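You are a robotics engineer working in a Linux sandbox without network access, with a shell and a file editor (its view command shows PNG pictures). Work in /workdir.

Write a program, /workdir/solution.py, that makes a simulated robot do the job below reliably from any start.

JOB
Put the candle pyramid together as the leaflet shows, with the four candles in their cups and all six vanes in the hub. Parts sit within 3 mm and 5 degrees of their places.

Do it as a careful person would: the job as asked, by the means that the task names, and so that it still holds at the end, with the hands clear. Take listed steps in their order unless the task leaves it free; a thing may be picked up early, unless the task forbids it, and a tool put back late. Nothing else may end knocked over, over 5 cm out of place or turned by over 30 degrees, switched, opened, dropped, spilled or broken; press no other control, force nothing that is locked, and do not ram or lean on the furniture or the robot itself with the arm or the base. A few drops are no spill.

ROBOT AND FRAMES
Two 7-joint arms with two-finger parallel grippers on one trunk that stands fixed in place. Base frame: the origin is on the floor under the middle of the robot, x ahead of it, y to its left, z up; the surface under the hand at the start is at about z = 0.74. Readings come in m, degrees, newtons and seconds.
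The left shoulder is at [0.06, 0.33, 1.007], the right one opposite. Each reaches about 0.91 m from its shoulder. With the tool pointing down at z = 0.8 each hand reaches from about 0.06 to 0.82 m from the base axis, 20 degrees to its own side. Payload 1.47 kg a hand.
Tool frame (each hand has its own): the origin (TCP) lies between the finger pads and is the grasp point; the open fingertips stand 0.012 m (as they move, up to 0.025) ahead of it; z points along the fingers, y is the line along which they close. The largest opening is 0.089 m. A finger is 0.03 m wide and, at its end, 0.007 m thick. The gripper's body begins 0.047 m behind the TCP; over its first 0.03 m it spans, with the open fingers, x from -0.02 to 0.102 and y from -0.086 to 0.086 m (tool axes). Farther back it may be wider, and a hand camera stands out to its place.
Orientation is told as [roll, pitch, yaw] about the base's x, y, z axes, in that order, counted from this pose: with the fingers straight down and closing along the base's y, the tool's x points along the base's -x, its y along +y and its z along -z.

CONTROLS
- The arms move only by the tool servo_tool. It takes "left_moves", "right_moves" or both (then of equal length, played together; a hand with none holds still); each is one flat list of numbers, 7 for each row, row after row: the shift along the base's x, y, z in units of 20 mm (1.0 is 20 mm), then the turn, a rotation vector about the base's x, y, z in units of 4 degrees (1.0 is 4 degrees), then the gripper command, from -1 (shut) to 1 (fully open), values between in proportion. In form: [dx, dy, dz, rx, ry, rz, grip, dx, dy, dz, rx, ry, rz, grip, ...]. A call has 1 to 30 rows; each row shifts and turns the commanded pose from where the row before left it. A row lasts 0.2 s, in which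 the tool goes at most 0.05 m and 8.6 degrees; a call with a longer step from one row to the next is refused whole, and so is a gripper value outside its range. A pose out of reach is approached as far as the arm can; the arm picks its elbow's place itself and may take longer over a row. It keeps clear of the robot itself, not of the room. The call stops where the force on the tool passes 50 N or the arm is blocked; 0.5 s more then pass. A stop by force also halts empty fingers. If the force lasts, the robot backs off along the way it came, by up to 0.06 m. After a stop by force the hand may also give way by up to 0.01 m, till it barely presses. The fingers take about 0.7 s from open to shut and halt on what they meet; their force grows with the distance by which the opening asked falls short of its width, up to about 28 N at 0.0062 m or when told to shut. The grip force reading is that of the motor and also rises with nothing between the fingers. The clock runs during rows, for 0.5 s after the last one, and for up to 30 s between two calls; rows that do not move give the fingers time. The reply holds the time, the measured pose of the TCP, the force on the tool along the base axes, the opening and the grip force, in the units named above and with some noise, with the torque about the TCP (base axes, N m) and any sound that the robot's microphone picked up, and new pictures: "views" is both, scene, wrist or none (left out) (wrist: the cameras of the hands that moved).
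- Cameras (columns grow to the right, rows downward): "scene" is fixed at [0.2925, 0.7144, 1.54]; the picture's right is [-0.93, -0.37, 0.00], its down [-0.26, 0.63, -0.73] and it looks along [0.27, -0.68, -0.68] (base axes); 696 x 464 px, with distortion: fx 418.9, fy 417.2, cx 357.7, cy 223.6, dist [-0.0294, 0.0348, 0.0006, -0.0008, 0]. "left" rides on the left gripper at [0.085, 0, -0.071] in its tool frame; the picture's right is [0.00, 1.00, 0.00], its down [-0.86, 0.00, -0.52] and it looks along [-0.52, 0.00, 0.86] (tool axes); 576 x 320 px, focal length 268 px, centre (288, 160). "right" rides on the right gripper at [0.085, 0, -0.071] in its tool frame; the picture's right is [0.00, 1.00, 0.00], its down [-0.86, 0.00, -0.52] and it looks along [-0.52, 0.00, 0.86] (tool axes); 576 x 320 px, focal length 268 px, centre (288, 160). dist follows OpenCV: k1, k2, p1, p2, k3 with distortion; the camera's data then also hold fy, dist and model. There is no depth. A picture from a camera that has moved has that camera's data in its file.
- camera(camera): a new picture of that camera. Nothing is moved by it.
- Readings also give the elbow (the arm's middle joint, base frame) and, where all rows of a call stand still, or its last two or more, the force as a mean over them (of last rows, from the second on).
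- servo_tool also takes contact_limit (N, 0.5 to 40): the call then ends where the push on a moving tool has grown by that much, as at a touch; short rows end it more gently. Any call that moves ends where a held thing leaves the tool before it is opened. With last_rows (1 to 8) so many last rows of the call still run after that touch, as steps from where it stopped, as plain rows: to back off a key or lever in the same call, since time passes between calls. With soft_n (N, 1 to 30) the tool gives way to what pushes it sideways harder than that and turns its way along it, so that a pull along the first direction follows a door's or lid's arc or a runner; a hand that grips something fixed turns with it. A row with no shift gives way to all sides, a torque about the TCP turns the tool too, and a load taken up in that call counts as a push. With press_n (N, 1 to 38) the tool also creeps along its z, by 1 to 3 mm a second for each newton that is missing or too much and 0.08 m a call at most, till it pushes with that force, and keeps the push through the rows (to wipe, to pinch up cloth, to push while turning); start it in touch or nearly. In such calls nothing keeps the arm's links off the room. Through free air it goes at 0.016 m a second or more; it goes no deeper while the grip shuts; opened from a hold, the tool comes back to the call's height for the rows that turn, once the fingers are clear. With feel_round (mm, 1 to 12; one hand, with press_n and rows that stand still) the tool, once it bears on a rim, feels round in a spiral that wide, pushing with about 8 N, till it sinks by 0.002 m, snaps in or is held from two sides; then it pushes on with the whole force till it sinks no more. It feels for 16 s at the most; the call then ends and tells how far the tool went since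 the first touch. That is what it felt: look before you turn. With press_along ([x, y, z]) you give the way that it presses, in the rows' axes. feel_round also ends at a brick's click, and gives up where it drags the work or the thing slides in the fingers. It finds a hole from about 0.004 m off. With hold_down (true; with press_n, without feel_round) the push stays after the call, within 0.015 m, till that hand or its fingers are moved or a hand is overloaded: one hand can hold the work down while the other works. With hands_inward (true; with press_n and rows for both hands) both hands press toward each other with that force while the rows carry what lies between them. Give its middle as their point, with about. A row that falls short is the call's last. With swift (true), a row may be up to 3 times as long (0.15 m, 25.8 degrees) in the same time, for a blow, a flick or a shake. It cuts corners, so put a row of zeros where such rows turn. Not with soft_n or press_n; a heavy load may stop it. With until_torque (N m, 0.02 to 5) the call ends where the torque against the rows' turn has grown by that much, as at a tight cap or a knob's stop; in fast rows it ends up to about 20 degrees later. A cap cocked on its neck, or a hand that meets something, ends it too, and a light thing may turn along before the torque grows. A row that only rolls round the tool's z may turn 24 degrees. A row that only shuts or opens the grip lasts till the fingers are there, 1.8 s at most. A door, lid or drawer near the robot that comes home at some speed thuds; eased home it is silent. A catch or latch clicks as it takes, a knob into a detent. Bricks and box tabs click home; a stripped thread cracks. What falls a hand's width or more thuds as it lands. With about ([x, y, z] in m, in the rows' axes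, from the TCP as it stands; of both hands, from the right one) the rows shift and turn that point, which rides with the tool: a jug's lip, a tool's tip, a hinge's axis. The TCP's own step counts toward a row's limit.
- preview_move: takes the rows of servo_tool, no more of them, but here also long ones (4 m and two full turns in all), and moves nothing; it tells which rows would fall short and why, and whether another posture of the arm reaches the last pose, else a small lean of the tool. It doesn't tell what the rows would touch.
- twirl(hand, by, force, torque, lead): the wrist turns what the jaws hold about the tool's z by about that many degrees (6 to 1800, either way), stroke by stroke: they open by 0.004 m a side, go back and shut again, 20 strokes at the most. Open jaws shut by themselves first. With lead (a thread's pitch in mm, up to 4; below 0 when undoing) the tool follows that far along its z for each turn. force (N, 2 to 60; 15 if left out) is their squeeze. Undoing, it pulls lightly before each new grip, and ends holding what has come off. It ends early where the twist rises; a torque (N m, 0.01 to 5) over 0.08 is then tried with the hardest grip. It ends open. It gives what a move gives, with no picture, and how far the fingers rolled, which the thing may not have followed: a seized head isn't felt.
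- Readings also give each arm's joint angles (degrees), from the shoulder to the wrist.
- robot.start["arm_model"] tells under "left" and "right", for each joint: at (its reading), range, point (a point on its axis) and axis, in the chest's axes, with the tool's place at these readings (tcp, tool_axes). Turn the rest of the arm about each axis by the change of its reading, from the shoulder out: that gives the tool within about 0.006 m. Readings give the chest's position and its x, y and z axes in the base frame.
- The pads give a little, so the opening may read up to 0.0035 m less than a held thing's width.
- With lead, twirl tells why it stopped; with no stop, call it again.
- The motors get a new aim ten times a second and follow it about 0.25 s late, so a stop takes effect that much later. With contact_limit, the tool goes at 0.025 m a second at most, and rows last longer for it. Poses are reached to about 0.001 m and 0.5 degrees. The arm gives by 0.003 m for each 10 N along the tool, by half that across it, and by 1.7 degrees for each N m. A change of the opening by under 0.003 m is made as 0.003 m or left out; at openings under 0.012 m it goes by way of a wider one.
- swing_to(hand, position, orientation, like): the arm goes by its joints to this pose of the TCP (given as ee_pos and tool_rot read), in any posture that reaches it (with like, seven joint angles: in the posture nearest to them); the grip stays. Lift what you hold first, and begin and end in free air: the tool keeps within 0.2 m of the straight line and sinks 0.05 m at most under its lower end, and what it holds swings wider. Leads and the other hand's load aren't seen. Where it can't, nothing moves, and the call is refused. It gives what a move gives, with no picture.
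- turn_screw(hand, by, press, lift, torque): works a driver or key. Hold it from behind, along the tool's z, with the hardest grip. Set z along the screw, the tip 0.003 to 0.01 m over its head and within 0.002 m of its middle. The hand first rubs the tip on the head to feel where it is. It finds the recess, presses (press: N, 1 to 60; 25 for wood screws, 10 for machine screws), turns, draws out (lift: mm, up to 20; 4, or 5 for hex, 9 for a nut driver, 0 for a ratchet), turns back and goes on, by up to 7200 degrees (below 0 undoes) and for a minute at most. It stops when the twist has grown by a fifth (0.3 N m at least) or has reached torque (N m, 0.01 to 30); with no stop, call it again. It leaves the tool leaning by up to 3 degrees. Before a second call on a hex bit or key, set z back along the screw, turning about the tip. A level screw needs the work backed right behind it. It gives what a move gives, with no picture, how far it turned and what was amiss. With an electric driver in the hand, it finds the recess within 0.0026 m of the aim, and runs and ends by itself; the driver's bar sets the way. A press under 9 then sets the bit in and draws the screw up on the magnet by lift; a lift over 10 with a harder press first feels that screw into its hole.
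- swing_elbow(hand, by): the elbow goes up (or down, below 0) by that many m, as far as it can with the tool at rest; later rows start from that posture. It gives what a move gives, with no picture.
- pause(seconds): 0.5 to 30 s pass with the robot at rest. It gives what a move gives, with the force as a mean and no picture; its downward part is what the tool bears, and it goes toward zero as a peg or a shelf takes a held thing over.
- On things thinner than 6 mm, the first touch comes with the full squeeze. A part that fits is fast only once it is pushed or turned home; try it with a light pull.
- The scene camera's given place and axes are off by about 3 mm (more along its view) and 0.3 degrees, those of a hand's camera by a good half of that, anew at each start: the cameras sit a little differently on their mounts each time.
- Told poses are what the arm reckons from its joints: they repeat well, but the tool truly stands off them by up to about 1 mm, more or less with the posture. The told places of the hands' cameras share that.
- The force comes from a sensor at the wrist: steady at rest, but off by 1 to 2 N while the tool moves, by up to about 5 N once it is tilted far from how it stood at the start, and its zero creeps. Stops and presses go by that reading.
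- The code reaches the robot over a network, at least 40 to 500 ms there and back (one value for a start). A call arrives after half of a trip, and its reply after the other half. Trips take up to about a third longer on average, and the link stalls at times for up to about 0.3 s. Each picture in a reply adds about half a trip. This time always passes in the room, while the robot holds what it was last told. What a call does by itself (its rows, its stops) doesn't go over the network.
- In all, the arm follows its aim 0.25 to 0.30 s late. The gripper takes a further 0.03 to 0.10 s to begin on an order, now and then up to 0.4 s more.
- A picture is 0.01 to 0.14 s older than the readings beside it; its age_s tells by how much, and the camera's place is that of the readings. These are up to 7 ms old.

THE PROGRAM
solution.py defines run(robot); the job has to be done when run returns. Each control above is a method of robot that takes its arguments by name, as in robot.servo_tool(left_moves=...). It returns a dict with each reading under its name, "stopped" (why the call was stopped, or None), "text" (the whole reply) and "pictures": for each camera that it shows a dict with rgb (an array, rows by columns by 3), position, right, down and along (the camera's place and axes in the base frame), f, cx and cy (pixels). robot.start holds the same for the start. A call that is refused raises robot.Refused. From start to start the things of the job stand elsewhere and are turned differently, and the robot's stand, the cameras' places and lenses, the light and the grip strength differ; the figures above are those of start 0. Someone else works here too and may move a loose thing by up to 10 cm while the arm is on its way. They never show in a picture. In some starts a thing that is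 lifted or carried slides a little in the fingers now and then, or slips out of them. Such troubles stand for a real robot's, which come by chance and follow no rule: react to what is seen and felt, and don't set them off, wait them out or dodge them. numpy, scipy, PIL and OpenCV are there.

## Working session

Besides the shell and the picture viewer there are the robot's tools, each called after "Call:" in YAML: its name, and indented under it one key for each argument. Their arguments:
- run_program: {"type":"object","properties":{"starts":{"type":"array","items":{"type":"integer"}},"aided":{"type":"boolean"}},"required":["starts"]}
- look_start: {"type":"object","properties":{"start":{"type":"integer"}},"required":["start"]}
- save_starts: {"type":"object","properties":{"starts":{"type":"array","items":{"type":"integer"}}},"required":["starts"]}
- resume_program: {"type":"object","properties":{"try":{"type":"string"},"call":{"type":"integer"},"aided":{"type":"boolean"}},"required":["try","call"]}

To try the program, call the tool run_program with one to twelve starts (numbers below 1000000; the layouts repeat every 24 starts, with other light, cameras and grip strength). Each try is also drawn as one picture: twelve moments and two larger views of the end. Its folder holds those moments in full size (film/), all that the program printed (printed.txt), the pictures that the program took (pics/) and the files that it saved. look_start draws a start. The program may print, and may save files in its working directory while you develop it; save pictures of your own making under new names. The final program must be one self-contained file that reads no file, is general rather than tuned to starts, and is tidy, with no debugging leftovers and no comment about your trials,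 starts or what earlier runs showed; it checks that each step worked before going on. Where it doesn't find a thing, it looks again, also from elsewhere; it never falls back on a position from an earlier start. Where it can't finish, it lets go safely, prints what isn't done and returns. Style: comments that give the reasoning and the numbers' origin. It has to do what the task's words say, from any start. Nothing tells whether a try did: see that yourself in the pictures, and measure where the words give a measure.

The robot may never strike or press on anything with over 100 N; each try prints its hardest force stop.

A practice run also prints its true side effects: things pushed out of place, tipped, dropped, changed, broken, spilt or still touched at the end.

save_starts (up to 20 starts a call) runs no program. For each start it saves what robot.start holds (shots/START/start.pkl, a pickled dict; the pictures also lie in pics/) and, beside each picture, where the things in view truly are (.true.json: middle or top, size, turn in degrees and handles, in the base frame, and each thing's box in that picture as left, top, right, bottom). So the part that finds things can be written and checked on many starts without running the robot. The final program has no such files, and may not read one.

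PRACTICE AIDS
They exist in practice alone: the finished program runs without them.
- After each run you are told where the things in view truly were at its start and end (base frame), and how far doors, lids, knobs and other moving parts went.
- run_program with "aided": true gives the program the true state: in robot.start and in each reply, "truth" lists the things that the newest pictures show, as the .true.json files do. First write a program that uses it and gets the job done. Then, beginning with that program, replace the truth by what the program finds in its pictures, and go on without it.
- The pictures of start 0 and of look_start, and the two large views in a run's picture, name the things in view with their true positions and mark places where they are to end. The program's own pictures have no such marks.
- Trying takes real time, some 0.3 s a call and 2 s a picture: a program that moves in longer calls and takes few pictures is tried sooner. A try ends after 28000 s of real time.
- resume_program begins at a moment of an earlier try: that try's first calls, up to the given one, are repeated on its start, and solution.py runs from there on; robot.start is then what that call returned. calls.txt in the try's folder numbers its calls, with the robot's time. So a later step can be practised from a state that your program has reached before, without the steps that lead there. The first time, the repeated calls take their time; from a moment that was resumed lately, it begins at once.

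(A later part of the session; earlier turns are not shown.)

```bash
cd /workdir && cat src/e_motion.py
```

```text
# ---------------------------------------------------------------------------
# The arms: what they can reach, what they would touch, and moving them.
# ---------------------------------------------------------------------------

# Link measures, read from robot.start["arm_model"].
UPPER_ARM, FOREARM, FOREARM_BEND = 0.2977, 0.3512, np.radians(12.75)
WRIST_OFFSET, WRIST_TO_TCP = 0.076, 0.2468
# Near its end stop (175) the last joint makes the arm throw its elbow about.
ROLL_LIMIT = 155
TOOL_DOWN = turn("x", 180)  # fingers down, camera towards +x
READING_ZERO = np.diag([-1.0, 1.0, -1.0])  # the tool's axes where its angles read zero


class Trouble(Exception):
    """A step didn't work out; the caller tries it another way or gives up."""


@dataclass
class Posture:
    strain: np.ndarray  # 0 for an easy posture, over 1 where it can't be reached
    roll: np.ndarray  # angle of the last joint
    elbow: np.ndarray
    wrist: np.ndarray


class Arm:
    def __init__(self, name, start):
        self.name = name
        self.side = 1 if name == "left" else -1
        chest = frame(start["chest position"], np.array(start["chest axes"]).T)
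        self.shoulder = carry(chest, start["arm_model"][name]["point"][0])
        self.mount = np.eye(4)  # from the camera's told pose to its true one
        self.grip_command = 1.0
        self.held = None  # the part in the fingers ...
        self.hold = None  # ... its pose in the tool's frame ...
        self.grip = None  # ... and the grip that it was taken with
        self.read(start)
        # It waits beside the mat, where the other arm never needs to go.
        self.rest = frame(self.shoulder + (0.25, 0.2 * self.side, 0.09)) @ turn("z", 40 * self.side) @ TOOL_DOWN

    def read(self, reply):
        angles = reply[f"{self.name}_tool_rot"]
        self.tool = frame(reply[f"{self.name}_ee_pos"],
                          Rotation.from_euler("xyz", angles, degrees=True).as_matrix() @ READING_ZERO)
        self.opening = reply[f"{self.name}_gripper_width"]
        self.force = np.array(reply[f"{self.name}_wrist_force"])
        self.joints = reply[f"{self.name}_joint angles"]
        self.elbow = np.array(reply[f"{self.name}_elbow"])
        if self.held:
            self.held.pose = self.tool @ self.hold

    @property
    def grip_now(self):
        """The grip as it has turned out."""
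        return replace(self.grip, tool=inverse(self.hold))

    @property
    def outline(self):
        """What of the hand may stand in the other camera's way."""
        return [(finger_shadow(round(self.opening, 3)), self.tool), (HAND_BODY, self.tool)]

    def posture(self, tools):
        """The elbow-up posture for each of an array of tool poses."""
        def across(v, axis):
            return unit(v - np.sum(v * axis, axis=-1, keepdims=True) * axis)

        tool_x, tool_z = tools[:, :3, 0], tools[:, :3, 2]
        flange = tools[:, :3, 3] - WRIST_TO_TCP * tool_z
        offset = across(flange - self.shoulder, tool_z)
        # The wrist's sideways offset lies in the plane of forearm and tool, so iterate.
        for _ in range(12):
            wrist = flange - WRIST_OFFSET * offset
            span = np.linalg.norm(wrist - self.shoulder, axis=1, keepdims=True)
            line = (wrist - self.shoulder) / span
            along = np.clip((UPPER_ARM ** 2 - FOREARM ** 2 + span ** 2) / (2 * span), -UPPER_ARM, UPPER_ARM)
            above = across(UP, line)
            elbow = self.shoulder + along * line + np.sqrt(UPPER_ARM ** 2 - along ** 2) * above
            link = unit(wrist - elbow)
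            axis = np.cos(FOREARM_BEND) * link + np.sin(FOREARM_BEND) * np.cross(np.cross(above, line), link)
            previous, offset = offset, unit(offset + across(axis, tool_z))
        roll = np.degrees(np.arctan2(np.sum(np.cross(offset, tool_x) * tool_z, axis=1),
                                     np.sum(offset * tool_x, axis=1)))
        bend = angle_between(axis, tool_z)
        out = np.hypot(*(wrist - self.shoulder)[:, :2].T)
        strain = np.max([(span[:, 0] - 0.56) / (UPPER_ARM + FOREARM - 0.006 - 0.56),  # stretched out
                         (0.22 - out) / 0.08,  # folded over the shoulder
                         (np.abs(roll) - 110) / (ROLL_LIMIT - 110),
                         (35 - bend) / 20, (bend - 120) / 30,  # the wrist straight or doubled up
                         (offset[:, 2] * -1 - 0.5) / 0.3,  # the wrist flipped over
                         angle_between(previous, offset) / 1.0,
                         np.zeros(len(tools))], axis=0)
        return Posture(strain, roll, elbow, wrist)

    def spheres(self, tools, opening, posture):
        """Centres of the spheres that fill hand and arm for each pose, their radii and room."""
        hand = hand_spheres(round(opening, 3))
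        centres = np.einsum("nij,kj->nki", tools[:, :3, :3], hand[:, :3]) + tools[:, None, :3, 3]
        flange = tools[:, :3, 3] - WRIST_TO_TCP * tools[:, :3, 2]
        links = [flange] + [posture.wrist + share * (posture.elbow - posture.wrist) for share in np.linspace(0, 1, 6)]
        links += [(posture.elbow + self.shoulder) / 2]
        radii = [0.048, 0.07] + [0.06] * 6
        return (np.concatenate([centres, np.stack(links, axis=1)], axis=1),
                np.r_[hand[:, 3], radii], np.r_[hand[:, 4], [0.015] * len(links)])


@functools.lru_cache(maxsize=None)
def part_spheres(kind):
    """Small spheres over a part's surface, for checking where it is carried."""
    shape = SHAPES[kind]
    points = np.vstack([shape.corners, shape.surface[0]])
    return points[np.unique(np.round(points / 0.014), axis=0, return_index=True)[1]]


def glide(start, end, extra_turns=0, step=0.012, degrees=3.0):
    """Poses on the straight way from start to end. The turn is split into one about the
    vertical and a tip, so that what is upright at both ends stays upright."""
    x, y, z, w = Rotation.from_matrix(end[:3, :3] @ start[:3, :3].T).as_quat(canonical=True)
    about_vertical = np.degrees(2 * np.arctan2(z, w))
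    tip = as_step(turn("z", -about_vertical) @ frame(axes=end[:3, :3] @ start[:3, :3].T))[3:]
    about_vertical += 360 * extra_turns
    count = int(max(gap(start, end) / step, np.hypot(about_vertical, np.degrees(np.linalg.norm(tip))) / degrees)) + 1
    shares = np.arange(1, count + 1)[:, None] / count
    poses = np.tile(np.eye(4), (count, 1, 1))
    poses[:, :3, 3] = start[:3, 3] + shares * (end[:3, 3] - start[:3, 3])
    turns = Rotation.from_rotvec(shares * UP * about_vertical, degrees=True) * Rotation.from_rotvec(shares * tip)
    poses[:, :3, :3] = turns.as_matrix() @ start[:3, :3]
    return poses


class Rig:
    """The robot, and the things it knows of."""

    def __init__(self, robot):
        self.robot = robot
        self.arms = [Arm(name, robot.start) for name in ("right", "left")]
        self.parts = []
        self.mat = None  # its near right and far left corners
        self.room_made = False
        self.failures = []  # the arm and tool pose of each grip that came to nothing

    def other(self, arm):
        return self.arms[1 - self.arms.index(arm)]

    def all_of(self, *kinds):
        return [part for part in self.parts if part.kind in kinds]

    def one(self, kind):
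        return self.all_of(kind)[0]

    def blockers(self, *apart_from):
        return [(part.shape, part.pose) for part in self.parts if part not in apart_from]

    def times_failed(self, arm, tool):
        return sum(failed is arm and gap(pose, tool) < 0.015 and angle_between(pose[:3, :3].T, tool[:3, :3].T).max() < 20
                   for failed, pose in self.failures)

    # --- What a pose would cost -------------------------------------------

    def room(self, arm, tools, opening, ignore=(), load=None, other_tool=None, posture=None):
        """The least spare room (m) of hand and arm at each pose; below zero is too close.

        `load` is a carried part with its pose in the tool. The other arm is taken
        where it stands, or at `other_tool` (a pose and an opening).
        """
        centres, radii, keep = arm.spheres(tools, opening, posture or arm.posture(tools))
        # Only the fingers go lower than the wooden holders, which are under 30 mm high.
        floor = TABLE + np.where(radii > 0.011, 0.028, 0.0)
        if load:
            points = carry(load[1], part_spheres(load[0].kind))
            carried = np.einsum("nij,kj->nki", tools[:, :3, :3], points) + tools[:, None, :3, 3]
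            centres = np.concatenate([centres, carried], axis=1)
            radii, keep = np.r_[radii, np.full(len(points), 0.004)], np.r_[keep, np.full(len(points), 0.002)]
            floor = np.r_[floor, np.full(len(points), TABLE)]
            ignore = (*ignore, load[0])
        need = radii + keep
        spare = np.minimum((centres[..., 2] - floor - need).min(axis=1), 0.03)
        flat, within = centres.reshape(-1, 3), np.tile(need + 0.03, len(tools))
        for part in self.parts:
            if part not in ignore:
                distance = part.shape.distance(carry(inverse(part.pose), flat), within)
                spare = np.minimum(spare, (distance.reshape(len(tools), -1) - need).min(axis=1))
        other = self.other(arm)
        other_pose, other_opening = other_tool or (other.tool, other.opening)
        theirs, their_radii, their_keep = other.spheres(other_pose[None], other_opening, other.posture(other_pose[None]))
        apart = cdist(flat, theirs[0]) - (their_radii + their_keep)
        return np.minimum(spare, (apart.min(axis=1).reshape(len(tools), -1) - need).min(axis=1))

    def cost(self, arm, tools, opening, **surroundings):
        """A price for each pose: infinite where it is out of reach or too close to something."""
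        posture = arm.posture(tools)
        price = np.full(len(tools), np.inf)
        fit = posture.strain < 1
        if fit.any():
            spare = self.room(arm, tools[fit], opening, **surroundings)
            price[fit] = np.where(spare > 0, 2 * posture.strain[fit] ** 2 + 2 * np.exp(-np.abs(spare) / 0.005), np.inf)
        return price

    def routes(self, arm, start, goal, opening, **surroundings):
        """Lists of poses that lead from start to goal through free air, the shortest first."""
        ends = np.array([start, goal])
        posture = arm.posture(ends)
        # Near its ends a way may be as tight or as stretched as they are themselves.
        strain_allowed = max(1.0, posture.strain.max() + 0.03)
        end_room = np.minimum(self.room(arm, ends, opening, **surroundings), 0.012) - 0.002

        def passable(poses):
            along = arm.posture(poses)
            if along.strain.max() > strain_allowed or np.abs(np.diff(along.roll)).max(initial=0) > 40:
                return False
            from_ends = np.linalg.norm(poses[:, None, :3, 3] - ends[:, :3, 3], axis=2)
            wanted = np.minimum((end_room + 0.15 * np.maximum(from_ends - 0.02, 0)).min(axis=1), 0.02)
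            return bool(np.all(self.room(arm, poses, opening, posture=along, **surroundings) >= wanted))

        def exits(pose):
            """Poses that are reached from this one by a short straight move, up or back to the shoulder."""
            inward = unit((arm.shoulder - pose[:3, 3]) * (1, 1, 0))
            found = [(0.0, pose, [])]
            for back, rise, pull in itertools.product((0, 0.06), (0, 0.05, 0.11, 0.18, 0.26, 0.34), (0, 0.09, 0.2)):
                stops = [pose, pose @ shift(z=-back)]
                stops.append(frame(UP * rise / 2) @ stops[-1])
                stops.append(frame(UP * rise / 2 + inward * pull) @ stops[-1])
                way = np.concatenate([glide(a, b) for a, b in zip(stops, stops[1:])])
                if back + rise + pull and stops[-1][2, 3] < 1.32 and passable(way):
                    found.append((back + rise + pull, stops[-1], [pose, *way]))
            return found

        def crossing(a, b):
            for extra_turns in (0, 1, -1):
                way = glide(a, b, extra_turns)
                if passable(np.concatenate([[a], way])):
                    return list(way)
            return None

        direct = crossing(start, goal)
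        if direct:
            yield direct
        outs = [sorted(exits(pose), key=lambda found: found[0]) for pose in ends]
        pairs = sorted(itertools.product(*outs), key=lambda pair: pair[0][0] + pair[1][0] + gap(pair[0][1], pair[1][1]))
        for (_, a, out), (_, b, back_in) in pairs[1:40] + pairs[40::5]:
            way = crossing(a, b)
            if way:
                yield out + way + back_in[::-1]
                break
        # Failing that, go by an easy pose in front of the shoulder.
        for x, y, z in ((0.38, 0, 0.15), (0.36, -0.15, 0.22), (0.32, 0.15, 0.2)):
            via = frame(arm.shoulder + (x, y * arm.side, z)) @ TOOL_DOWN
            halves = []
            for pose, found in zip(ends, outs):
                ways = ((out, crossing(a, via)) for _, a, out in found)
                halves.append(next(([pose] + out + way for out, way in ways if way), None))
            if all(halves):
                yield halves[0] + halves[1][::-1]

    # --- Commands -----------------------------------------------------------

    def note(self, reply):
        """Take in a reply's readings. A part that has slipped out has to be found again."""
        for arm in self.arms:
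            arm.read(reply)
        for arm in self.arms:
            # The thinnest thing held, a vane's blade, keeps the fingers 2 mm apart.
            if arm.held and arm.opening < MM:
                part, arm.held = arm.held, None
                self.parts.remove(part)
                raise Trouble(f"the {part.kind} has slipped out of the {arm.name} hand")
        return reply

    def rows(self, arm, poses):
        """The moves that lead through these poses, as an argument for the robot."""
        rows = []
        for previous, pose in zip([arm.tool, *poses], poses):
            turned = Rotation.from_matrix(pose[:3, :3] @ previous[:3, :3].T).as_rotvec(degrees=True)
            rows += [*(pose[:3, 3] - previous[:3, 3]) / 0.02, *turned / 4, arm.grip_command]
        return {f"{arm.name}_moves": np.round(rows, 5).tolist()}

    def send(self, arm, poses, **options):
        """Run through these poses, one row each. Returns why the robot stopped, if it did."""
        for first in range(0, len(poses), 30):
            reply = self.robot.servo_tool(**self.rows(arm, poses[first:first + 30]), **options)
            sent(self, arm, poses[first:first + 30], reply)  #D
            if self.note(reply)["stopped"] or gap(arm.tool, poses[first:first + 30][-1]) > 0.006:
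                return reply["stopped"] or "it fell short"
        return None

    def follow(self, arm, poses, speed):
        """Move along closely spaced poses at up to `speed` (m a row), easing in and out."""
        poses = np.array([arm.tool, *poses])
        turns = Rotation.from_matrix(poses[:, :3, :3])
        steps = np.maximum(np.linalg.norm(np.diff(poses[:, :3, 3], axis=0), axis=1) / speed,
                           np.degrees((turns[1:] * turns[:-1].inv()).magnitude()) / 7)
        progress = np.r_[0, np.cumsum(steps + 1e-6)]
        count = int(np.ceil(progress[-1])) + 2
        pace = np.minimum(np.minimum(np.arange(count) + 1, count - np.arange(count) - 0.5) / 2.2, 1)
        marks = np.minimum(np.cumsum(pace) / pace.sum(), 1) * progress[-1]
        rows = [frame([np.interp(mark, progress, poses[:, k, 3]) for k in range(3)], axes)
                for mark, axes in zip(marks, Slerp(progress, turns)(marks).as_matrix())]
        stopped = self.send(arm, rows + [poses[-1]])
        if stopped:
            raise Trouble(f"the {arm.name} arm didn't get where it was sent ({stopped})")

    def straight(self, arm, goal, speed=0.012):
        self.follow(arm, glide(arm.tool, goal), speed)

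    def feel(self, arm, offsets, limit=4.0):
        """Creep through these offsets from where the tool is, one row each, and tell whether a touch
        stopped it. The stop comes a row late and each millimetre adds 3 N, so rows are kept short."""
        return bool(self.send(arm, [frame(offset) @ arm.tool for offset in offsets], contact_limit=limit))

    def in_reach(self, arm, way):
        """Ask the robot, since its elbow isn't always where `posture` puts it."""
        poses = way[::-(len(way) // 30 + 1)][::-1]
        text = self.robot.preview_move(**self.rows(arm, poses))["text"]
        if "fall short" in text: dbg("      preview:", text[:300])  #D
        return "fall short" not in text

    def try_travel(self, arm, goal, opening=None):
        """Go to the goal if there is a free way; an empty hand takes up this opening first."""
        load = (arm.held, arm.hold) if arm.held else None
        ways = self.routes(arm, arm.tool, goal, opening or arm.opening, load=load)
        way = next((way for way in ways if self.in_reach(arm, way)), None)
        if way is None:
            dbg("      no route", arm.name, goal[:3, 3].round(3))  #D
            return False
        if opening:
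            arm.grip_command = 2 * opening / FULL_OPENING - 1
        self.follow(arm, way, 0.028 if load else 0.04)
        # The elbow tends to sag sideways on the way, where it wasn't planned for.
        if arm.elbow[2] < arm.posture(arm.tool[None]).elbow[0, 2] - 0.015:
            reply = self.robot.swing_elbow(hand=arm.name, by=0.2)
            sent(self, arm, [arm.tool], reply)  #D
            self.note(reply)
        return True

    def park(self, arm):
        """Take the arm to its resting place; the other goes first if it stands in the way."""
        def gets_there(arm):
            return gap(arm.tool, arm.rest) < 0.02 or self.try_travel(arm, arm.rest)

        if not (gets_there(arm) or gets_there(self.other(arm)) and gets_there(arm)):
            raise Trouble(f"no free way back for the {arm.name} arm")

    def set_opening(self, arm, opening):
        arm.grip_command = float(np.clip(2 * opening / FULL_OPENING - 1, -1, 1))
        self.send(arm, [arm.tool] * 3)

    def load_on(self, arm):
        """The downward force on the tool, as a mean."""
        self.note(self.robot.pause(seconds=0.8))
        return -arm.force[2]

    def unwind(self):
        """The arms may start with the last joint near its stop: swing each to an easy posture."""
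        for arm in self.arms:
            # A swing may sink by 0.05 m, and the leaflet reaches to 0.27 m over the mat.
            self.straight(arm, shift(z=max(0, TABLE + 0.38 - arm.tool[2, 3])) @ arm.tool, 0.03)
        for arm in sorted(self.arms, key=lambda arm: -arm.side * arm.tool[1, 3]):
            goal = shift(z=0.04) @ arm.rest
            angles = Rotation.from_matrix(goal[:3, :3] @ READING_ZERO).as_euler("xyz", degrees=True)
            self.note(self.robot.swing_to(hand=arm.name, position=goal[:3, 3].tolist(), orientation=angles.tolist(),
                                          like=[-40, -35, 0, 125, 0, 90, 0]))

    def snap(self, arm):
        reply = self.robot.camera(camera=arm.name)
        view = View(reply["pictures"][arm.name], arm.mount, arm.tool, arm.opening, self.other(arm).outline)
        seen(view, reply)  #D
        return view
```

```bash
cd /workdir && cat src/f_plan.py
```

```text
# ---------------------------------------------------------------------------
# Planning: which hand takes a part, how, and which seat it goes to.
# ---------------------------------------------------------------------------

# The leaflet's steps in their order: what carries the part, its poses there, how far it slides in.
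BAR_SEAT = SOCKET_TOP + PILLAR_LENGTH - 2 * PILLAR_TENON
SHAFT_OVER_BAR = BASE_TOP + SHAFT_LENGTH - BAR_SEAT
STEPS = {
    "turntable": ("base", [shift(z=BASE_TOP * MM)], BEARING_TOP - BASE_TOP),
    "tree": ("turntable", [shift(z=COLLAR_TOP * MM)], SHAFT_LENGTH - COLLAR_TOP),
    "pillar": ("base", [frame(np.r_[at, SOCKET_TOP - PILLAR_TENON] * MM) for at in SOCKETS], PILLAR_TENON),
    "bar": ("base", [shift(z=BAR_SEAT * MM)], SHAFT_OVER_BAR),
    "candle": ("base", [frame(np.r_[at, BASE_TOP] * MM) for at in CUPS], CUP_TOP - BASE_TOP),
    # The bar guides the shaft's top, and is much easier to see than the shaft itself.
    "hub": ("bar", [shift(z=(SHAFT_OVER_BAR - HUB_BORE) * MM)], HUB_BORE),
    "vane": ("hub", [turn("z", angle) @ shift(SLOT_RADIUS * MM, 0, HUB_TOP * MM) for angle in range(0, 360, 60)],
             VANE_TENON)}
STAND_OFF = 0.06  # the fingers come and go along this straight way
HOVER = 0.025  # a part is brought this far over its seat's mouth, and lifted as far clear of a holder
LIFT = 0.022 + HOVER  # the turntable stands deepest in its holder


def free_seats(rig, kind):
    carrier, poses, depth = STEPS[kind]
    taken = [part.seat.local for part in rig.all_of(kind) if part.seat]
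    return [Seat(rig.one(carrier), pose, depth * MM) for pose in poses if all(gap(pose, other) > 0.01 for other in taken)]


@functools.lru_cache(maxsize=None)
def spins(kind):
    """The turns about its z that make no difference to a part in its seat or in the fingers."""
    return np.array([turn("z", angle) for angle in range(0, 360, {"vane": 360, "bar": 180}.get(kind, 15))])


@functools.lru_cache(maxsize=None)
def symmetries(kind):
    """Pillars and the bar are also the same upside down."""
    middle = frame(SHAPES[kind].middle)
    flipped = middle @ turn("x", 180) @ inverse(middle) @ spins(kind)
    return np.concatenate([spins(kind), flipped]) if kind in ("pillar", "bar") else spins(kind)


@dataclass(eq=False)
class Grip:
    tool: np.ndarray  # the tool's pose in the part's frame
    width: float  # of the part between the pads
    opening: float  # of the fingers as they come to it
    release: float  # and as they leave it in its seat; None if it can't be seated with this grip
    price: float
    rough: bool = False  # the pads don't lie flat on it, so it may turn as they close

    def spun(self, spin):
        return replace(self, tool=spin @ self.tool)

    def clears(self, shape):
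        """Whether the open hand stays off the part itself."""
        hand = hand_spheres(round(self.opening, 3))
        return np.all(shape.distance(carry(self.tool, hand[:, :3]), np.full(len(hand), 0.06)) > hand[:, 3] + 0.002)


def grip_at(tips, lean, width, spare, release, price, within=np.eye(4)):
    """A grip that closes along y of the frame `within`, with the middle of the fingertips
    at `tips` (x and z, mm) and the fingers leaning from straight down towards +x."""
    tool = shift(tips[0] * MM, 0, tips[1] * MM) @ turn("y", -lean) @ TOOL_DOWN @ shift(z=-fingertip(width * MM))
    return Grip(within @ tool, width * MM, (width + spare) * MM, release and (width + release) * MM, price)


def corner_offsets(lean):
    """How far a corner of the 30 mm wide fingertip lies beside and under its middle."""
    return 15 * abs(np.cos(np.radians(lean))), 15 * abs(np.sin(np.radians(lean)))


def round_grips(low, width, lying_height, leans=range(-45, 61, 15)):
    """Grips on a round part that reach down to z = low. The more the fingers lean, the farther
    past the axis they go, except for a part that lies on the mat: there they stop short of it."""
    for lean in leans:
        beside, under = corner_offsets(lean)
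        past = np.sign(lean) * (abs(lean) / 3 - 15 + beside)
        # Fingers that lean forwards hide the part's foot from their own camera.
        yield grip_at((past, low + under), lean, width, 22, 18, (max(lean, 0) / 60) ** 2 + (lean / 90) ** 2)
    for lean in (-60, 45, 60, 75, 90):
        beside, under = corner_offsets(lean)
        yield grip_at((np.sign(lean) * (lying_height - 2 - beside), low + under), lean, width, 22, 18, 3.0)


def bar_grips():
    """Beside the middle hole, where the shaft comes through."""
    for x, lean in itertools.product((-40, 40), range(-45, 61, 15)):
        yield grip_at((x, 2.5 + corner_offsets(lean)[1]), lean, 23.6, 22, 18, (lean / 40) ** 2)


def vane_grips():
    """A vane goes into the hub held by its block. One that lies on its side
    is taken by the blade and passed to the other hand."""
    for side, lean in itertools.product((1, -1), range(-45, 46, 15)):
        facing, under = turn("z", 90 - 90 * side), corner_offsets(lean)[1]
        # The fingers must fit between the blade's root and the blocks of the next vanes.
        for outward in (0.5, 2.5):
            yield grip_at((side * outward + 0.12 * lean, 3 + under), lean, 12, 16, 4, (lean / 35) ** 2, facing)
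        for edge, x, depth in itertools.product((90, -90), (60, 78), (-4, 2)):
            across = BLADE @ shift(x * MM) @ turn("x", edge) @ facing
            yield grip_at((0, under - depth), lean, 2, 13, None, 0.3 - depth / 10 + (lean / 45) ** 2, across)


@functools.lru_cache(maxsize=None)
def grips(kind):
    # The heights leave the pads on the widest stretch near each part's top. The
    # tree is held from the side, because the shaft comes up through its tip.
    found = {"turntable": round_grips(178, 6, 9), "tree": round_grips(36.5, 32, 14, (-60, -45, -35, 50, 60, 70)),
             "pillar": round_grips(116, 18, 9), "candle": round_grips(38, 14, 7), "hub": round_grips(26, 19.6, 14),
             "bar": bar_grips(), "vane": vane_grips()}[kind]
    return [grip for grip in found if grip.clears(SHAPES[kind])]


def rough_grips(rig, part, count=60000):
    """Grips found by trial for a part that lies awkwardly. The fingers come from above and stay
    off the mat; their pads meet the part at two opposite spots, well inside their edges."""
    if tilt(part.pose) < 10 and over_mat(part) > 0.003:
        return []  # a part that is taken askew jams in its holder
    random = np.random.default_rng(0)
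    points, normals = carry(part.pose, part.shape.surface[0]), part.shape.surface[1] @ part.pose[:3, :3].T
    chosen = random.choice(len(points), count)
    y = unit(normals[chosen] + random.normal(0, 0.2, (count, 3))) * random.choice((-1, 1), (count, 1))
    z = unit(y * y[:, 2:] - UP)
    lean = np.radians(random.uniform(-60, 60, (count, 1)))
    z = np.cos(lean) * z + np.sin(lean) * np.cross(y, z)
    tips = np.tile(np.eye(4), (count, 1, 1))
    tips[:, :3, :3] = np.stack([np.cross(y, z), y, z], axis=2)
    tips[:, :3, 3] = points[chosen] + tips[:, :3, 0] * random.uniform(-0.013, 0.013, (count, 1)) + z * 0.012
    tips = tips[np.abs(y[:, 2]) < 0.7]
    tips = tips[np.min([arm.posture(tips @ shift(z=-0.025)).strain for arm in rig.arms], axis=0) < 1][:4000]

    def between_pads(pose, inset):
        local = carry(inverse(pose), points)
        return local[(np.abs(local[:, 0]) < 0.015 - inset) & (local[:, 2] < -inset) & (local[:, 2] > inset - 0.04)]

    found = []
    for pose in tips:
        across = between_pads(pose, 0)[:, 1]
        corners = list(itertools.product((-0.015, 0.015), (across.min() - 0.013, across.max() + 0.013), [0]))
        pose = shift(z=max(0, TABLE + 0.0012 - carry(pose, corners)[:, 2].min())) @ pose
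        inner, outer = between_pads(pose, 0.0015), between_pads(pose, -0.0015)
        if len(inner) < 20:
            continue
        low, high = inner[:, 1].min(), inner[:, 1].max()
        sides = inner[inner[:, 1] < low + 0.001][:, ::2], inner[inner[:, 1] > high - 0.001][:, ::2]
        askew = cdist(*sides).min() / (high - low + 0.002)
        if askew < 0.3 and np.ptp(outer[:, 1]) - 0.003 < high - low < 0.06:
            width = np.ceil((high - low) / 0.003) * 0.003  # few sizes, so that many are checked at once
            tool = inverse(part.pose) @ pose @ shift(y=(low + high) / 2, z=-fingertip(width))
            price = 2 + 5 * askew + 4 / np.sqrt(min(map(len, sides)))
            found.append(Grip(tool, width, width + 0.011, None, price, rough=True))
    return [grip for grip in found if grip.clears(part.shape)]


def station_costs(rig, arm, part, poses, choices, lift, releasing=False):
    """What it costs to take or leave the part at each pose (columns) with each grip (rows),
    coming straight along the fingers and lifting straight up, the other arm at rest."""
    prices = np.zeros((len(choices), len(poses)))
    tools = poses[None] @ np.array([grip.tool for grip in choices]).reshape(-1, 1, 4, 4)
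    shut = np.array([grip.width for grip in choices])
    wide = np.array([grip.release if releasing else grip.opening for grip in choices])
    stages = [(tools, wide), (tools, shut)]
    stages += [(tools @ shift(z=-STAND_OFF * share), wide) for share in (1, 0.6, 0.3)]
    stages += [(shift(z=lift * share) @ tools, shut) for share in (1, 0.6, 0.3)]
    for stage, openings in stages:
        for opening in set(openings):
            open_ones = np.isfinite(prices) & (openings == opening)[:, None]
            if open_ones.any():
                price = rig.cost(arm, stage[open_ones], opening, ignore=[part],
                                 other_tool=(rig.other(arm).rest, FULL_OPENING))
                prices[open_ones] = np.maximum(prices[open_ones], price)
    return prices


def seat_costs(rig, arm, part, seats, choices):
    """Costs by grip, seat and spin."""
    poses = np.concatenate([seat.pose @ spins(part.kind) for seat in seats])
    prices = station_costs(rig, arm, part, poses, choices, seats[0].depth + HOVER, releasing=True)
    return prices.reshape(len(choices), len(seats), -1)


def ranked(prices):
    """The indices of the finite prices, the cheapest first."""
    order = np.argsort(prices, axis=None, kind="stable")[:np.isfinite(prices).sum()]
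    return list(zip(*np.unravel_index(order, prices.shape)))


def hands_apart(first, second):
    """The spare room between two open hands on one part, the second also on its way in."""
    a, b = hand_spheres(round(first.opening, 3)), hand_spheres(round(second.opening, 3))
    need = (a[:, 3] + a[:, 4])[:, None] + b[:, 3] + b[:, 4]
    return min((cdist(carry(first.tool @ shift(z=-out), a[:, :3]), carry(second.tool @ shift(z=-back), b[:, :3]))
                - need).min() for out, back in ((0, 0), (0, 0.025), (0.025, 0)))


def meetings(rig, part, giver, first, second):
    """Poses of the part at which one hand can pass it to the other, the best first.
    They are low and away from the pyramid, so that a part that slips does no harm."""
    taker, base = rig.other(giver), rig.one("base").pose[:2, 3]
    spots = np.array(list(itertools.product((0.3, 0.38, 0.46, 0.54), np.arange(-0.24, 0.25, 0.08), (0.92, 1.0, 1.1))))
    spots = spots[np.linalg.norm(spots[:, :2] - base, axis=1) > 0.17]
    turns = Rotation.random(300, random_state=0).as_matrix()
    poses = np.tile(np.eye(4), (len(spots) * len(turns), 1, 1))
    poses[:, :3, 3], poses[:, :3, :3] = np.repeat(spots, len(turns), axis=0), np.tile(turns, (len(spots), 1, 1))
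    poses = poses @ frame(-part.shape.middle)
    pairs = ((giver, first), (taker, second))
    for arm, grip in pairs:  # the fingers point down or level, never back at their own shoulder
        along = (poses @ grip.tool)[:, :3, 2]
        poses = poses[(along[:, 2] < 0.1) & (along[:, 1] * arm.side < 0.3) & (along[:, 0] > -0.4)]
    prices = 4 * (poses[:, 2, 3] - 0.9)
    for arm, grip in pairs:
        for back in (0, STAND_OFF):
            strain = arm.posture(poses @ grip.tool @ shift(z=-back)).strain
            prices += np.where(strain < 0.85, strain ** 2, np.inf)
    wanted = min(0.015, hands_apart(first, second) - 0.001)
    for (index,) in ranked(prices)[:100]:
        pose = poses[index]
        if all(rig.room(arm, np.array([pose @ grip.tool, pose @ grip.tool @ shift(z=-STAND_OFF)]), grip.opening,
                        ignore=[part], other_tool=(pose @ theirs.tool, theirs.opening)).min() > wanted
               for (arm, grip), (_, theirs) in (pairs, pairs[::-1])):
            yield pose


def mat_poses(rig, part):
    """Poses in which the part would lie firmly on a free spot of the mat, away from its edges."""
    poses = np.array([shift(x, y, TABLE) @ turn("z", angle) @ frame(-carry(rest, part.shape.middle) * (1, 1, 0)) @ rest
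                      for x in np.arange(max(0.32, rig.mat[0][0] + 0.08), 0.7, 0.07) for y in np.arange(-0.4, 0.41, 0.08)
                      for rest in FIRM.get(part.kind, [FLAT]) for angle in range(0, 360, 30)])
    points = np.array([carry(pose, part_spheres(part.kind)) for pose in poses])
    spare = np.full(points.shape[:2], np.inf)
    for other in rig.parts:
        if other is not part:
            local = carry(inverse(other.pose), points.reshape(-1, 3))
            spare = np.minimum(spare, other.shape.distance(local, np.full(len(local), 0.03)).reshape(spare.shape))
    return poses[spare.min(axis=1) > 0.025]


@dataclass
class Plan:
    price: float
    part: Part
    arm: Arm
    grip: Grip
    second: Grip = None  # the other hand's grip, if the part is passed on
    stop: np.ndarray = None  # its pose on the mat, if it is first laid down somewhere handier


class Planner:
    """Ways to bring a part to one of the free seats for its kind."""
    PASSING, LAYING_DOWN = 2.5, 4.0  # the prices of these detours

    def __init__(self, rig, part, seats):
        """Without seats, every grip that a part can be seated with is taken to work."""
        self.rig, self.kind = rig, part.kind
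        finals = [grip for grip in grips(part.kind) if grip.release]
        self.placing = {arm: dict(zip(finals, seat_costs(rig, arm, part, seats, finals).min(axis=(1, 2))
                                      if seats else np.zeros(len(finals)))) for arm in rig.arms}

    def takes(self, part, pose, rough=False):
        """(price, arm, grip, turn) for each way of taking the part up from this pose, the best first."""
        choices, turns = (rough_grips(self.rig, part), [np.eye(4)]) if rough else (grips(self.kind), symmetries(self.kind))
        found = []
        for arm in self.rig.arms:
            prices = station_costs(self.rig, arm, part, pose @ turns, choices, LIFT)
            for g, t in ranked(prices):
                grip = choices[g]
                again = self.rig.times_failed(arm, pose @ turns[t] @ grip.tool)
                found.append((prices[g, t] + grip.price + 3 * again, arm, grip, turns[t]))
        return sorted(found, key=lambda take: take[0])

    def direct(self, part, takes):
        return [Plan(price + self.placing[arm].get(grip, np.inf), part, arm, grip.spun(spin))
                for price, arm, grip, spin in takes]

    def passed(self, part, takes, under):
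        """The best plan with a handover that costs less than `under`, in a list."""
        options = []
        for price, arm, grip, spin in takes[:60]:
            seconds = sorted(((cost + second.price, second) for second, cost in self.placing[self.rig.other(arm)].items()),
                             key=lambda pair: pair[0])
            options += [Plan(price + cost + self.PASSING, part, arm, grip.spun(spin), second.spun(other_spin))
                        for cost, second in seconds[:12] if price + cost + self.PASSING < under
                        for other_spin in spins(self.kind)[::1 + len(spins(self.kind)) // 8]]
        roomy = (plan for plan in sorted(options, key=lambda plan: plan.price)[:3000]
                 if hands_apart(plan.grip, plan.second) > 0.003)
        workable = (plan for plan in itertools.islice(roomy, 25)
                    if next(meetings(self.rig, part, plan.arm, plan.grip, plan.second), None) is not None)
        return list(itertools.islice(workable, 1))

    def from_pose(self, part, pose, under=np.inf):
        """The takes at this pose, and the plans that need no stop on the mat."""
        takes = self.takes(part, pose)
        found = self.direct(part, takes)
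        return takes, found + self.passed(part, takes, min([under] + [plan.price for plan in found]))

    def laid_down(self, part, takes, under):
        """A plan with a stop on the mat that costs less than `under`, in a list."""
        poses = mat_poses(self.rig, part)
        random, found = np.random.default_rng(len(self.rig.failures)), []
        for price, arm, grip, spin in takes[:18:6]:
            putting = station_costs(self.rig, arm, part, shift(z=0.002) @ poses, [grip], LIFT)[0] + price + self.LAYING_DOWN
            # The easiest spots are much alike, so chance spreads the ones that are tried.
            for (index,) in ranked(putting + random.uniform(0, 3, len(poses)))[:12]:
                if putting[index] < under:
                    onward = self.from_pose(part, poses[index], under - putting[index])[1]
                    total = putting[index] + min((plan.price for plan in onward), default=np.inf)
                    if total < under:
                        under, found = total, [Plan(total, part, arm, grip.spun(spin), stop=poses[index])]
        return found

    def plans(self, parts):
        """The best few plans for any of these parts. Detours are looked at when nothing is easy."""
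        found, takes = [], {}

        def cheapest():
            return min((plan.price for plan in found), default=np.inf)

        for part in parts:
            takes[part], more = self.from_pose(part, part.pose, cheapest())
            found += more
        for part in parts:
            if cheapest() > 7:
                rough = self.takes(part, part.pose, rough=True)
                ways = sorted(takes[part] + rough, key=lambda take: take[0])
                found += self.passed(part, rough, cheapest())
                found += self.laid_down(part, ways, cheapest())
        return sorted((plan for plan in found if plan.price < np.inf), key=lambda plan: plan.price)[:12]


def early_move(rig, part):
    """A plan that lays a part somewhere handier, if the finished pyramid would stand in its way."""
    planner, pyramid = Planner(rig, part, []), Part("pyramid", rig.one("base").pose)

    def ways():
        found = planner.takes(part, part.pose)
        if not found or found[0][0] > 5:
            found = sorted(found + planner.takes(part, part.pose, rough=True), key=lambda take: take[0])
        return found

    now = ways()
    rig.parts.append(pyramid)
    later = ways()
    hindered = now and (not later or later[0][0] > now[0][0] + 3)
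    found = planner.laid_down(part, now, np.inf) if hindered else []
    rig.parts.remove(pyramid)
    return found
```

```bash
cd /workdir && cat src/g_look.py
```

```text
# ---------------------------------------------------------------------------
# Looking: the survey of the mat, and close measurements of single parts.
# ---------------------------------------------------------------------------

LOOK_DOWN = frame(axes=np.array([[0, -1, 0], [-1, 0, 0], [0, 0, -1.0]]))
# Views that cover one half of the mat, each spot from several sides: the point looked
# at (x, y to the arm's side), the camera's distance, its azimuth and its lean.
SURVEY = [(0.36, 0.42, 0.45, 0, -18), (0.56, 0.44, 0.45, 0, -10), (0.76, 0.42, 0.46, 0, 3),
          (0.75, 0.14, 0.46, -15, 3), (0.55, 0.08, 0.45, -20, -12), (0.37, 0.12, 0.45, -15, -20)]
SECOND_LOOK = [(0.34, 0.3, 0.42, 30, -25), (0.6, 0.55, 0.44, 35, 5), (0.88, 0.5, 0.52, 15, 22),
               (0.9, 0.22, 0.54, -10, 24), (0.7, -0.02, 0.48, -35, 14), (0.4, -0.05, 0.44, -50, 8)]
# How loosely a seated part sits in its carrier, in its own axes. Holes are about 0.3 mm too wide.
PLAY = {"turntable": spread((0.3, 0.3, 0.7), (1, 1, 0)), "tree": spread((0.5, 0.5, 2), (1, 1, 0)),
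        "pillar": spread((0.3, 0.3, 1), (0.4, 0.4, 0)), "bar": spread((0.7, 0.7, 1), (0.15, 0.15, 0.3)),
        "candle": spread((1, 1, 2), (2, 2, 0)), "hub": spread((0.6, 0.6, 2), (1, 1, 5)),
        "vane": spread((0.4, 0.4, 2), (2, 2, 1.5)), "base": spread((2, 2, 0.8), (0.1, 0.1, 1.5))}
# The share of a part's edges that a picture shows is 0.6 to 0.9 where it is, and under 0.3 where it isn't.
CLEARLY_SHOWN = 0.4


def looking(target, distance, azimuth, lean):
    """The tool's pose when its camera looks at the target, leaning from straight down towards the azimuth."""
    return frame(target) @ turn("z", azimuth) @ turn("y", -lean) @ LOOK_DOWN @ shift(z=-distance) @ inverse(CAMERA)


def carriers(part):
    """The part and those under it, down to the base."""
    return [part] + (carriers(part.seat.carrier) if part.seat else [])


def displace(rig, part, pose):
    """Give a part a new pose; what it carries goes along."""
    motion = pose @ inverse(part.pose)
    for other in rig.parts:
        if part in carriers(other):
            other.pose = motion @ other.pose


def forget(rig, part):
    """Take a part off the list, with what it carried, so that the next survey searches for them."""
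    rig.parts = [other for other in rig.parts if part not in carriers(other)]


def pinch(arm):
    """The spot where the pads hold a part. It can slide between them and turn about their normal."""
    return arm.tool @ shift(z=fingertip(arm.opening) - 0.012)


def refit(rig, views, parts, reach=5):
    """Fit these parts together to the pictures and correct their poses. Returns for each part
    how well the pictures show its edges (0 to 1), or None where it is hidden.

    The first picture counts as exact; the others may be off as a whole, as the arms'
    readings are. So the parts' places to each other come out better than their places in the room.
    """
    motions = []  # for each: a frame as it stands, where it is expected, and how far it may be from there
    for part in parts:
        holder = next((arm for arm in rig.arms if arm.held is part), None)
        if holder:
            sigma = spread(3, 6) if holder.grip.rough else spread((2, 0.4, 2), (0.7, 3, 0.7))
            motions.append((pinch(holder), pinch(holder), sigma))
        elif part.seat:
            if part.kind in (*ROUND, "hub"):
                part.seat.local = part.seat.local @ turn("z", heading(inverse(part.seat.pose) @ part.pose))
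            motions.append((part.pose, part.seat.pose, PLAY[part.kind]))
        elif part.kind == "base":
            motions.append((part.pose, shift(*part.pose[:2, 3], TABLE) @ turn("z", heading(part.pose)), PLAY["base"]))
        else:
            tips = 2 if part.kind == "turntable" or (part.kind == "vane" and tilt(part.pose) > 10) else 0.3
            motions.append((frame(part.middle), frame(part.middle), spread((2.5, 2.5, 0.7), (tips, tips, 2.5))))
    motions += [(frame(parts[0].middle), frame(parts[0].middle), spread(0.8, 0.1))] * (len(views) - 1)
    origins, pivots, sigmas = zip(*motions)
    undo = [inverse(origin) for origin in origins]

    def motion(indices, unknowns):
        total = np.eye(4)
        for k in indices:
            total = pivots[k] @ nudge(unknowns[6 * k:6 * k + 6]) @ undo[k] @ total
        return total

    def chain(part):
        return [parts.index(link) for link in carriers(part) if link in parts]

    sightings = [Sighting(view, part.shape, lambda u, links=chain(part) + [len(parts) + v - 1] * (v > 0), pose=part.pose:
                          motion(links, u) @ pose, rig.blockers(part))
                 for v, view in enumerate(views) for part in parts]
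    start = np.concatenate([as_step(inverse(pivot) @ origin) for pivot, origin in zip(pivots, origins)])
    fit = fit_edges(sightings, np.concatenate(sigmas), reach, start)
    for part, pose in [(part, motion(chain(part), fit.unknowns) @ part.pose) for part in rig.parts]:
        part.pose = pose
    for arm in rig.arms:
        if arm.held:
            arm.hold = inverse(arm.tool) @ arm.held.pose
    shown = [fit.shown[fit.owners % len(parts) == k] for k in range(len(parts))]
    fitted(rig, views, parts, fit, shown)  #D
    return {part: edges.mean() if len(edges) > 20 else None for part, edges in zip(parts, shown)}


def best_guess(rig, views, parts, guesses, pivot, sigma):
    """Of these motions of the frame `pivot`, the one that lays the most of the parts' edges on
    the pictures, after a fit. The first guess, the likeliest, has a head start."""
    def fit_from(guess):
        return fit_edges([Sighting(view, part.shape, lambda u, part=part: pivot @ guess @ nudge(u) @ inverse(pivot) @ part.pose,
                                   rig.blockers(*parts)) for view in views for part in parts], sigma, reach=7)

    fits = [fit_from(guess) for guess in guesses]
    index = int(np.argmax([fit.support + 0.04 * (fit is fits[0]) for fit in fits]))
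    dbg("      guess", parts[0].kind, fmt(guesses[index] @ nudge(fits[index].unknowns)), [round(float(fit.support), 2) for fit in fits][:12])  #D
    return pivot @ guesses[index] @ nudge(fits[index].unknowns) @ inverse(pivot)


def find_rotor(rig, views):
    """The hub turns at a touch. The colour of its vanes tells roughly where to, else its slots do."""
    hub, vanes = rig.one("hub"), [vane for vane in rig.all_of("vane") if vane.seat]
    held = [(arm.held.shape, arm.held.pose) for arm in rig.arms if arm.held]

    def colour(angle):
        motion = hub.pose @ turn("z", angle) @ inverse(hub.pose)
        return sum(fill(views, Part("vane", motion @ vane.pose), held) for vane in vanes)

    angles = sorted(range(4, 360, 4), key=colour)[-4:] if vanes else range(6, 60, 6)
    motion = best_guess(rig, views, [hub] + vanes, [turn("z", angle) for angle in (0, *angles)], hub.pose,
                        spread(1.5, (0.5, 0.5, 4)))
    displace(rig, hub, hub.pose @ turn("z", heading(inverse(hub.pose) @ motion @ hub.pose)))


def find_in_hand(rig, arm, views):
    """Search for a held part that has slid down or swung round between the pads."""
    down = inverse(arm.tool)[:3, :3] @ -UP * (1, 0, 1)
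    guesses = [frame(down * slide) @ turn("y", swing * sign) for slide in (0, 0.007, 0.014)
               for swing in range(0, 36, 5) for sign in (1, -1)[:1 + (swing > 0)]]
    motion = best_guess(rig, views, [arm.held], guesses, pinch(arm), spread((3, 0.5, 3), (1, 4, 1)))
    arm.held.pose = motion @ arm.held.pose
    arm.hold = inverse(arm.tool) @ arm.held.pose


def borne_out(rig, views, part, support):
    """Whether a part's edges and colour are where they should be. What is hidden is taken on trust."""
    return support is None or (support > CLEARLY_SHOWN and fill(views, part, rig.blockers(part)) > 0.45)


def clearly_gone(rig, views, part, support):
    return support is not None and support < 0.3 and fill(views, part, rig.blockers(part)) < 0.4


def settle(part):
    """One picture tells distance poorly, but a loose part lies on the mat or stands square in the rack."""
    racked = shift(*part.pose[:2, 3], TABLE) @ turn("z", heading(part.pose)) @ RACKED
    if tilt(part.pose) > 10 and abs(over_mat(part)) < 0.0035:
        part.pose = shift(z=-over_mat(part)) @ part.pose
    elif part.kind == "vane" and tilt(part.pose) < 10 and gap(part.pose, racked) < 0.005:
        part.pose = racked


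def viewpoints(rig, arm, points, other_tools, other_eye=None, distances=(0.18, 0.23, 0.3)):
    """Tool poses from which the arm's camera sees these points well, the best first. They keep clear
    of the other hand at each of `other_tools`, and look from another side than `other_eye`."""
    centre, other = points.mean(axis=0), rig.other(arm)
    tools = np.array([looking(centre, distance, azimuth, lean) for distance in distances
                      for azimuth in range(0, 360, 15) for lean in (-75, -65, -50, -35, 0, 20)])
    eyes = (tools @ CAMERA)[:, :3, 3]
    prices = 15 * np.linalg.norm(eyes - centre, axis=1)
    if other_eye is not None:
        prices += 4 * (unit(eyes - centre) @ unit(other_eye - centre)) ** 2
    strain = arm.posture(tools).strain
    prices += 2 * strain ** 2
    for tool in other_tools:
        fit = np.isfinite(prices) & (strain < 0.9)
        spare = np.zeros(len(tools))
        spare[fit] = rig.room(arm, tools[fit], FULL_OPENING, other_tool=(tool, other.opening))
        prices[spare < 0.012] = np.inf
    best = [index for (index,) in ranked(prices)[:60]]
    for index in best:
        hidden = np.zeros(len(points), bool)
        for shape, pose in rig.blockers() + other.outline:
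            hidden |= shape.hides(carry(inverse(pose), points), carry(inverse(pose), eyes[index]))
        prices[index] += 8 * hidden.mean()
    return tools[sorted(best, key=lambda index: prices[index])]


def watch(rig, arm, points, *others):
    """Bring the free hand's camera to bear on the points. Tells whether it could."""
    return any(rig.try_travel(arm, tool, FULL_OPENING) for tool in viewpoints(rig, arm, points, *others)[:5])


def look_over(rig, spots):
    """Pictures of the mat from each free hand, taken from higher up where the pyramid is in the way."""
    views = {arm: [] for arm in rig.arms if not arm.held}
    for arm in rig.arms:
        rig.park(arm)
    for arm in views:
        rig.set_opening(arm, FULL_OPENING)
        for x, y, distance, azimuth, lean in spots:
            for more in (0, 0.04, 0.08):
                tool = looking((x, y * arm.side, TABLE), distance + more, azimuth * arm.side, lean)
                if rig.room(arm, tool[None], FULL_OPENING)[0] > 0.02 and rig.try_travel(arm, tool):
                    views[arm].append(rig.snap(arm))
                    break
        rig.park(arm)
    return views


def poll(views):
    """The votes over the whole reach of the arms, in cells of 4 mm."""
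    return Votes(views, (0.2, -0.8), (1.05, 0.8), 0.004)


def calibrate(rig, by_arm):
    """Find how each camera sits on its hand."""
    for views in by_arm.values():
        fit_mount(views)
    base, quality = Search(poll(sum(by_arm.values(), [])), "base").best([])
    for arm, views in by_arm.items():
        arm.mount, fit = fit_mount(views, base if quality > 1 else None)
        dbg("mount", arm.name, fmt(arm.mount), "%.2f" % fit.support)  #D


def still_there(rig, votes, part):
    views = [view for view in votes.nearest_views(part.middle) if np.linalg.norm(view.eye - part.middle) < 0.6]
    if views and part.kind == "hub" and part.seat:
        find_rotor(rig, views)
    # Seated parts hide each other from above; they are checked from close by while the work goes on.
    if not views or part.seat or any(arm.held is part for arm in rig.arms):
        return True
    return borne_out(rig, views, part, refit(rig, views, [part], reach=4)[part])


def survey(rig):
    """Bring the list of things up to date: keep those that are still there, and search for the rest."""
    views = []
    for spots in (SURVEY, SECOND_LOOK):
        by_arm = look_over(rig, spots)
        if rig.mat is None:
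            calibrate(rig, by_arm)
        views += sum(by_arm.values(), [])
        votes = poll(views)
        rig.mat = rig.mat or votes.mat_corners()
        votes.claim_beyond(*rig.mat)
        for base in rig.all_of("base"):
            if not still_there(rig, votes, base):
                found, quality = Search(votes, "base").best([])
                if quality > 0.7:
                    displace(rig, base, max(found.pose @ spins("bar"), key=lambda pose: pose[:3, 0] @ base.pose[:3, 0]))
        known = rig.all_of("leaflet", "base") or list(filter(None, [votes.leaflet()]))
        known += [part for part in rig.all_of(*STEPS, *HOLDERS) if still_there(rig, votes, part)]
        [dbg("   GONE", part.kind, part.middle.round(3)) for part in rig.parts if part not in known]  #D
        take_stock(votes, known)
        rig.parts = known
        for part in rig.all_of(*STEPS):
            settle(part)
        if all(len(rig.all_of(kind)) >= count for kind, count in KIT.items()):
            break
```

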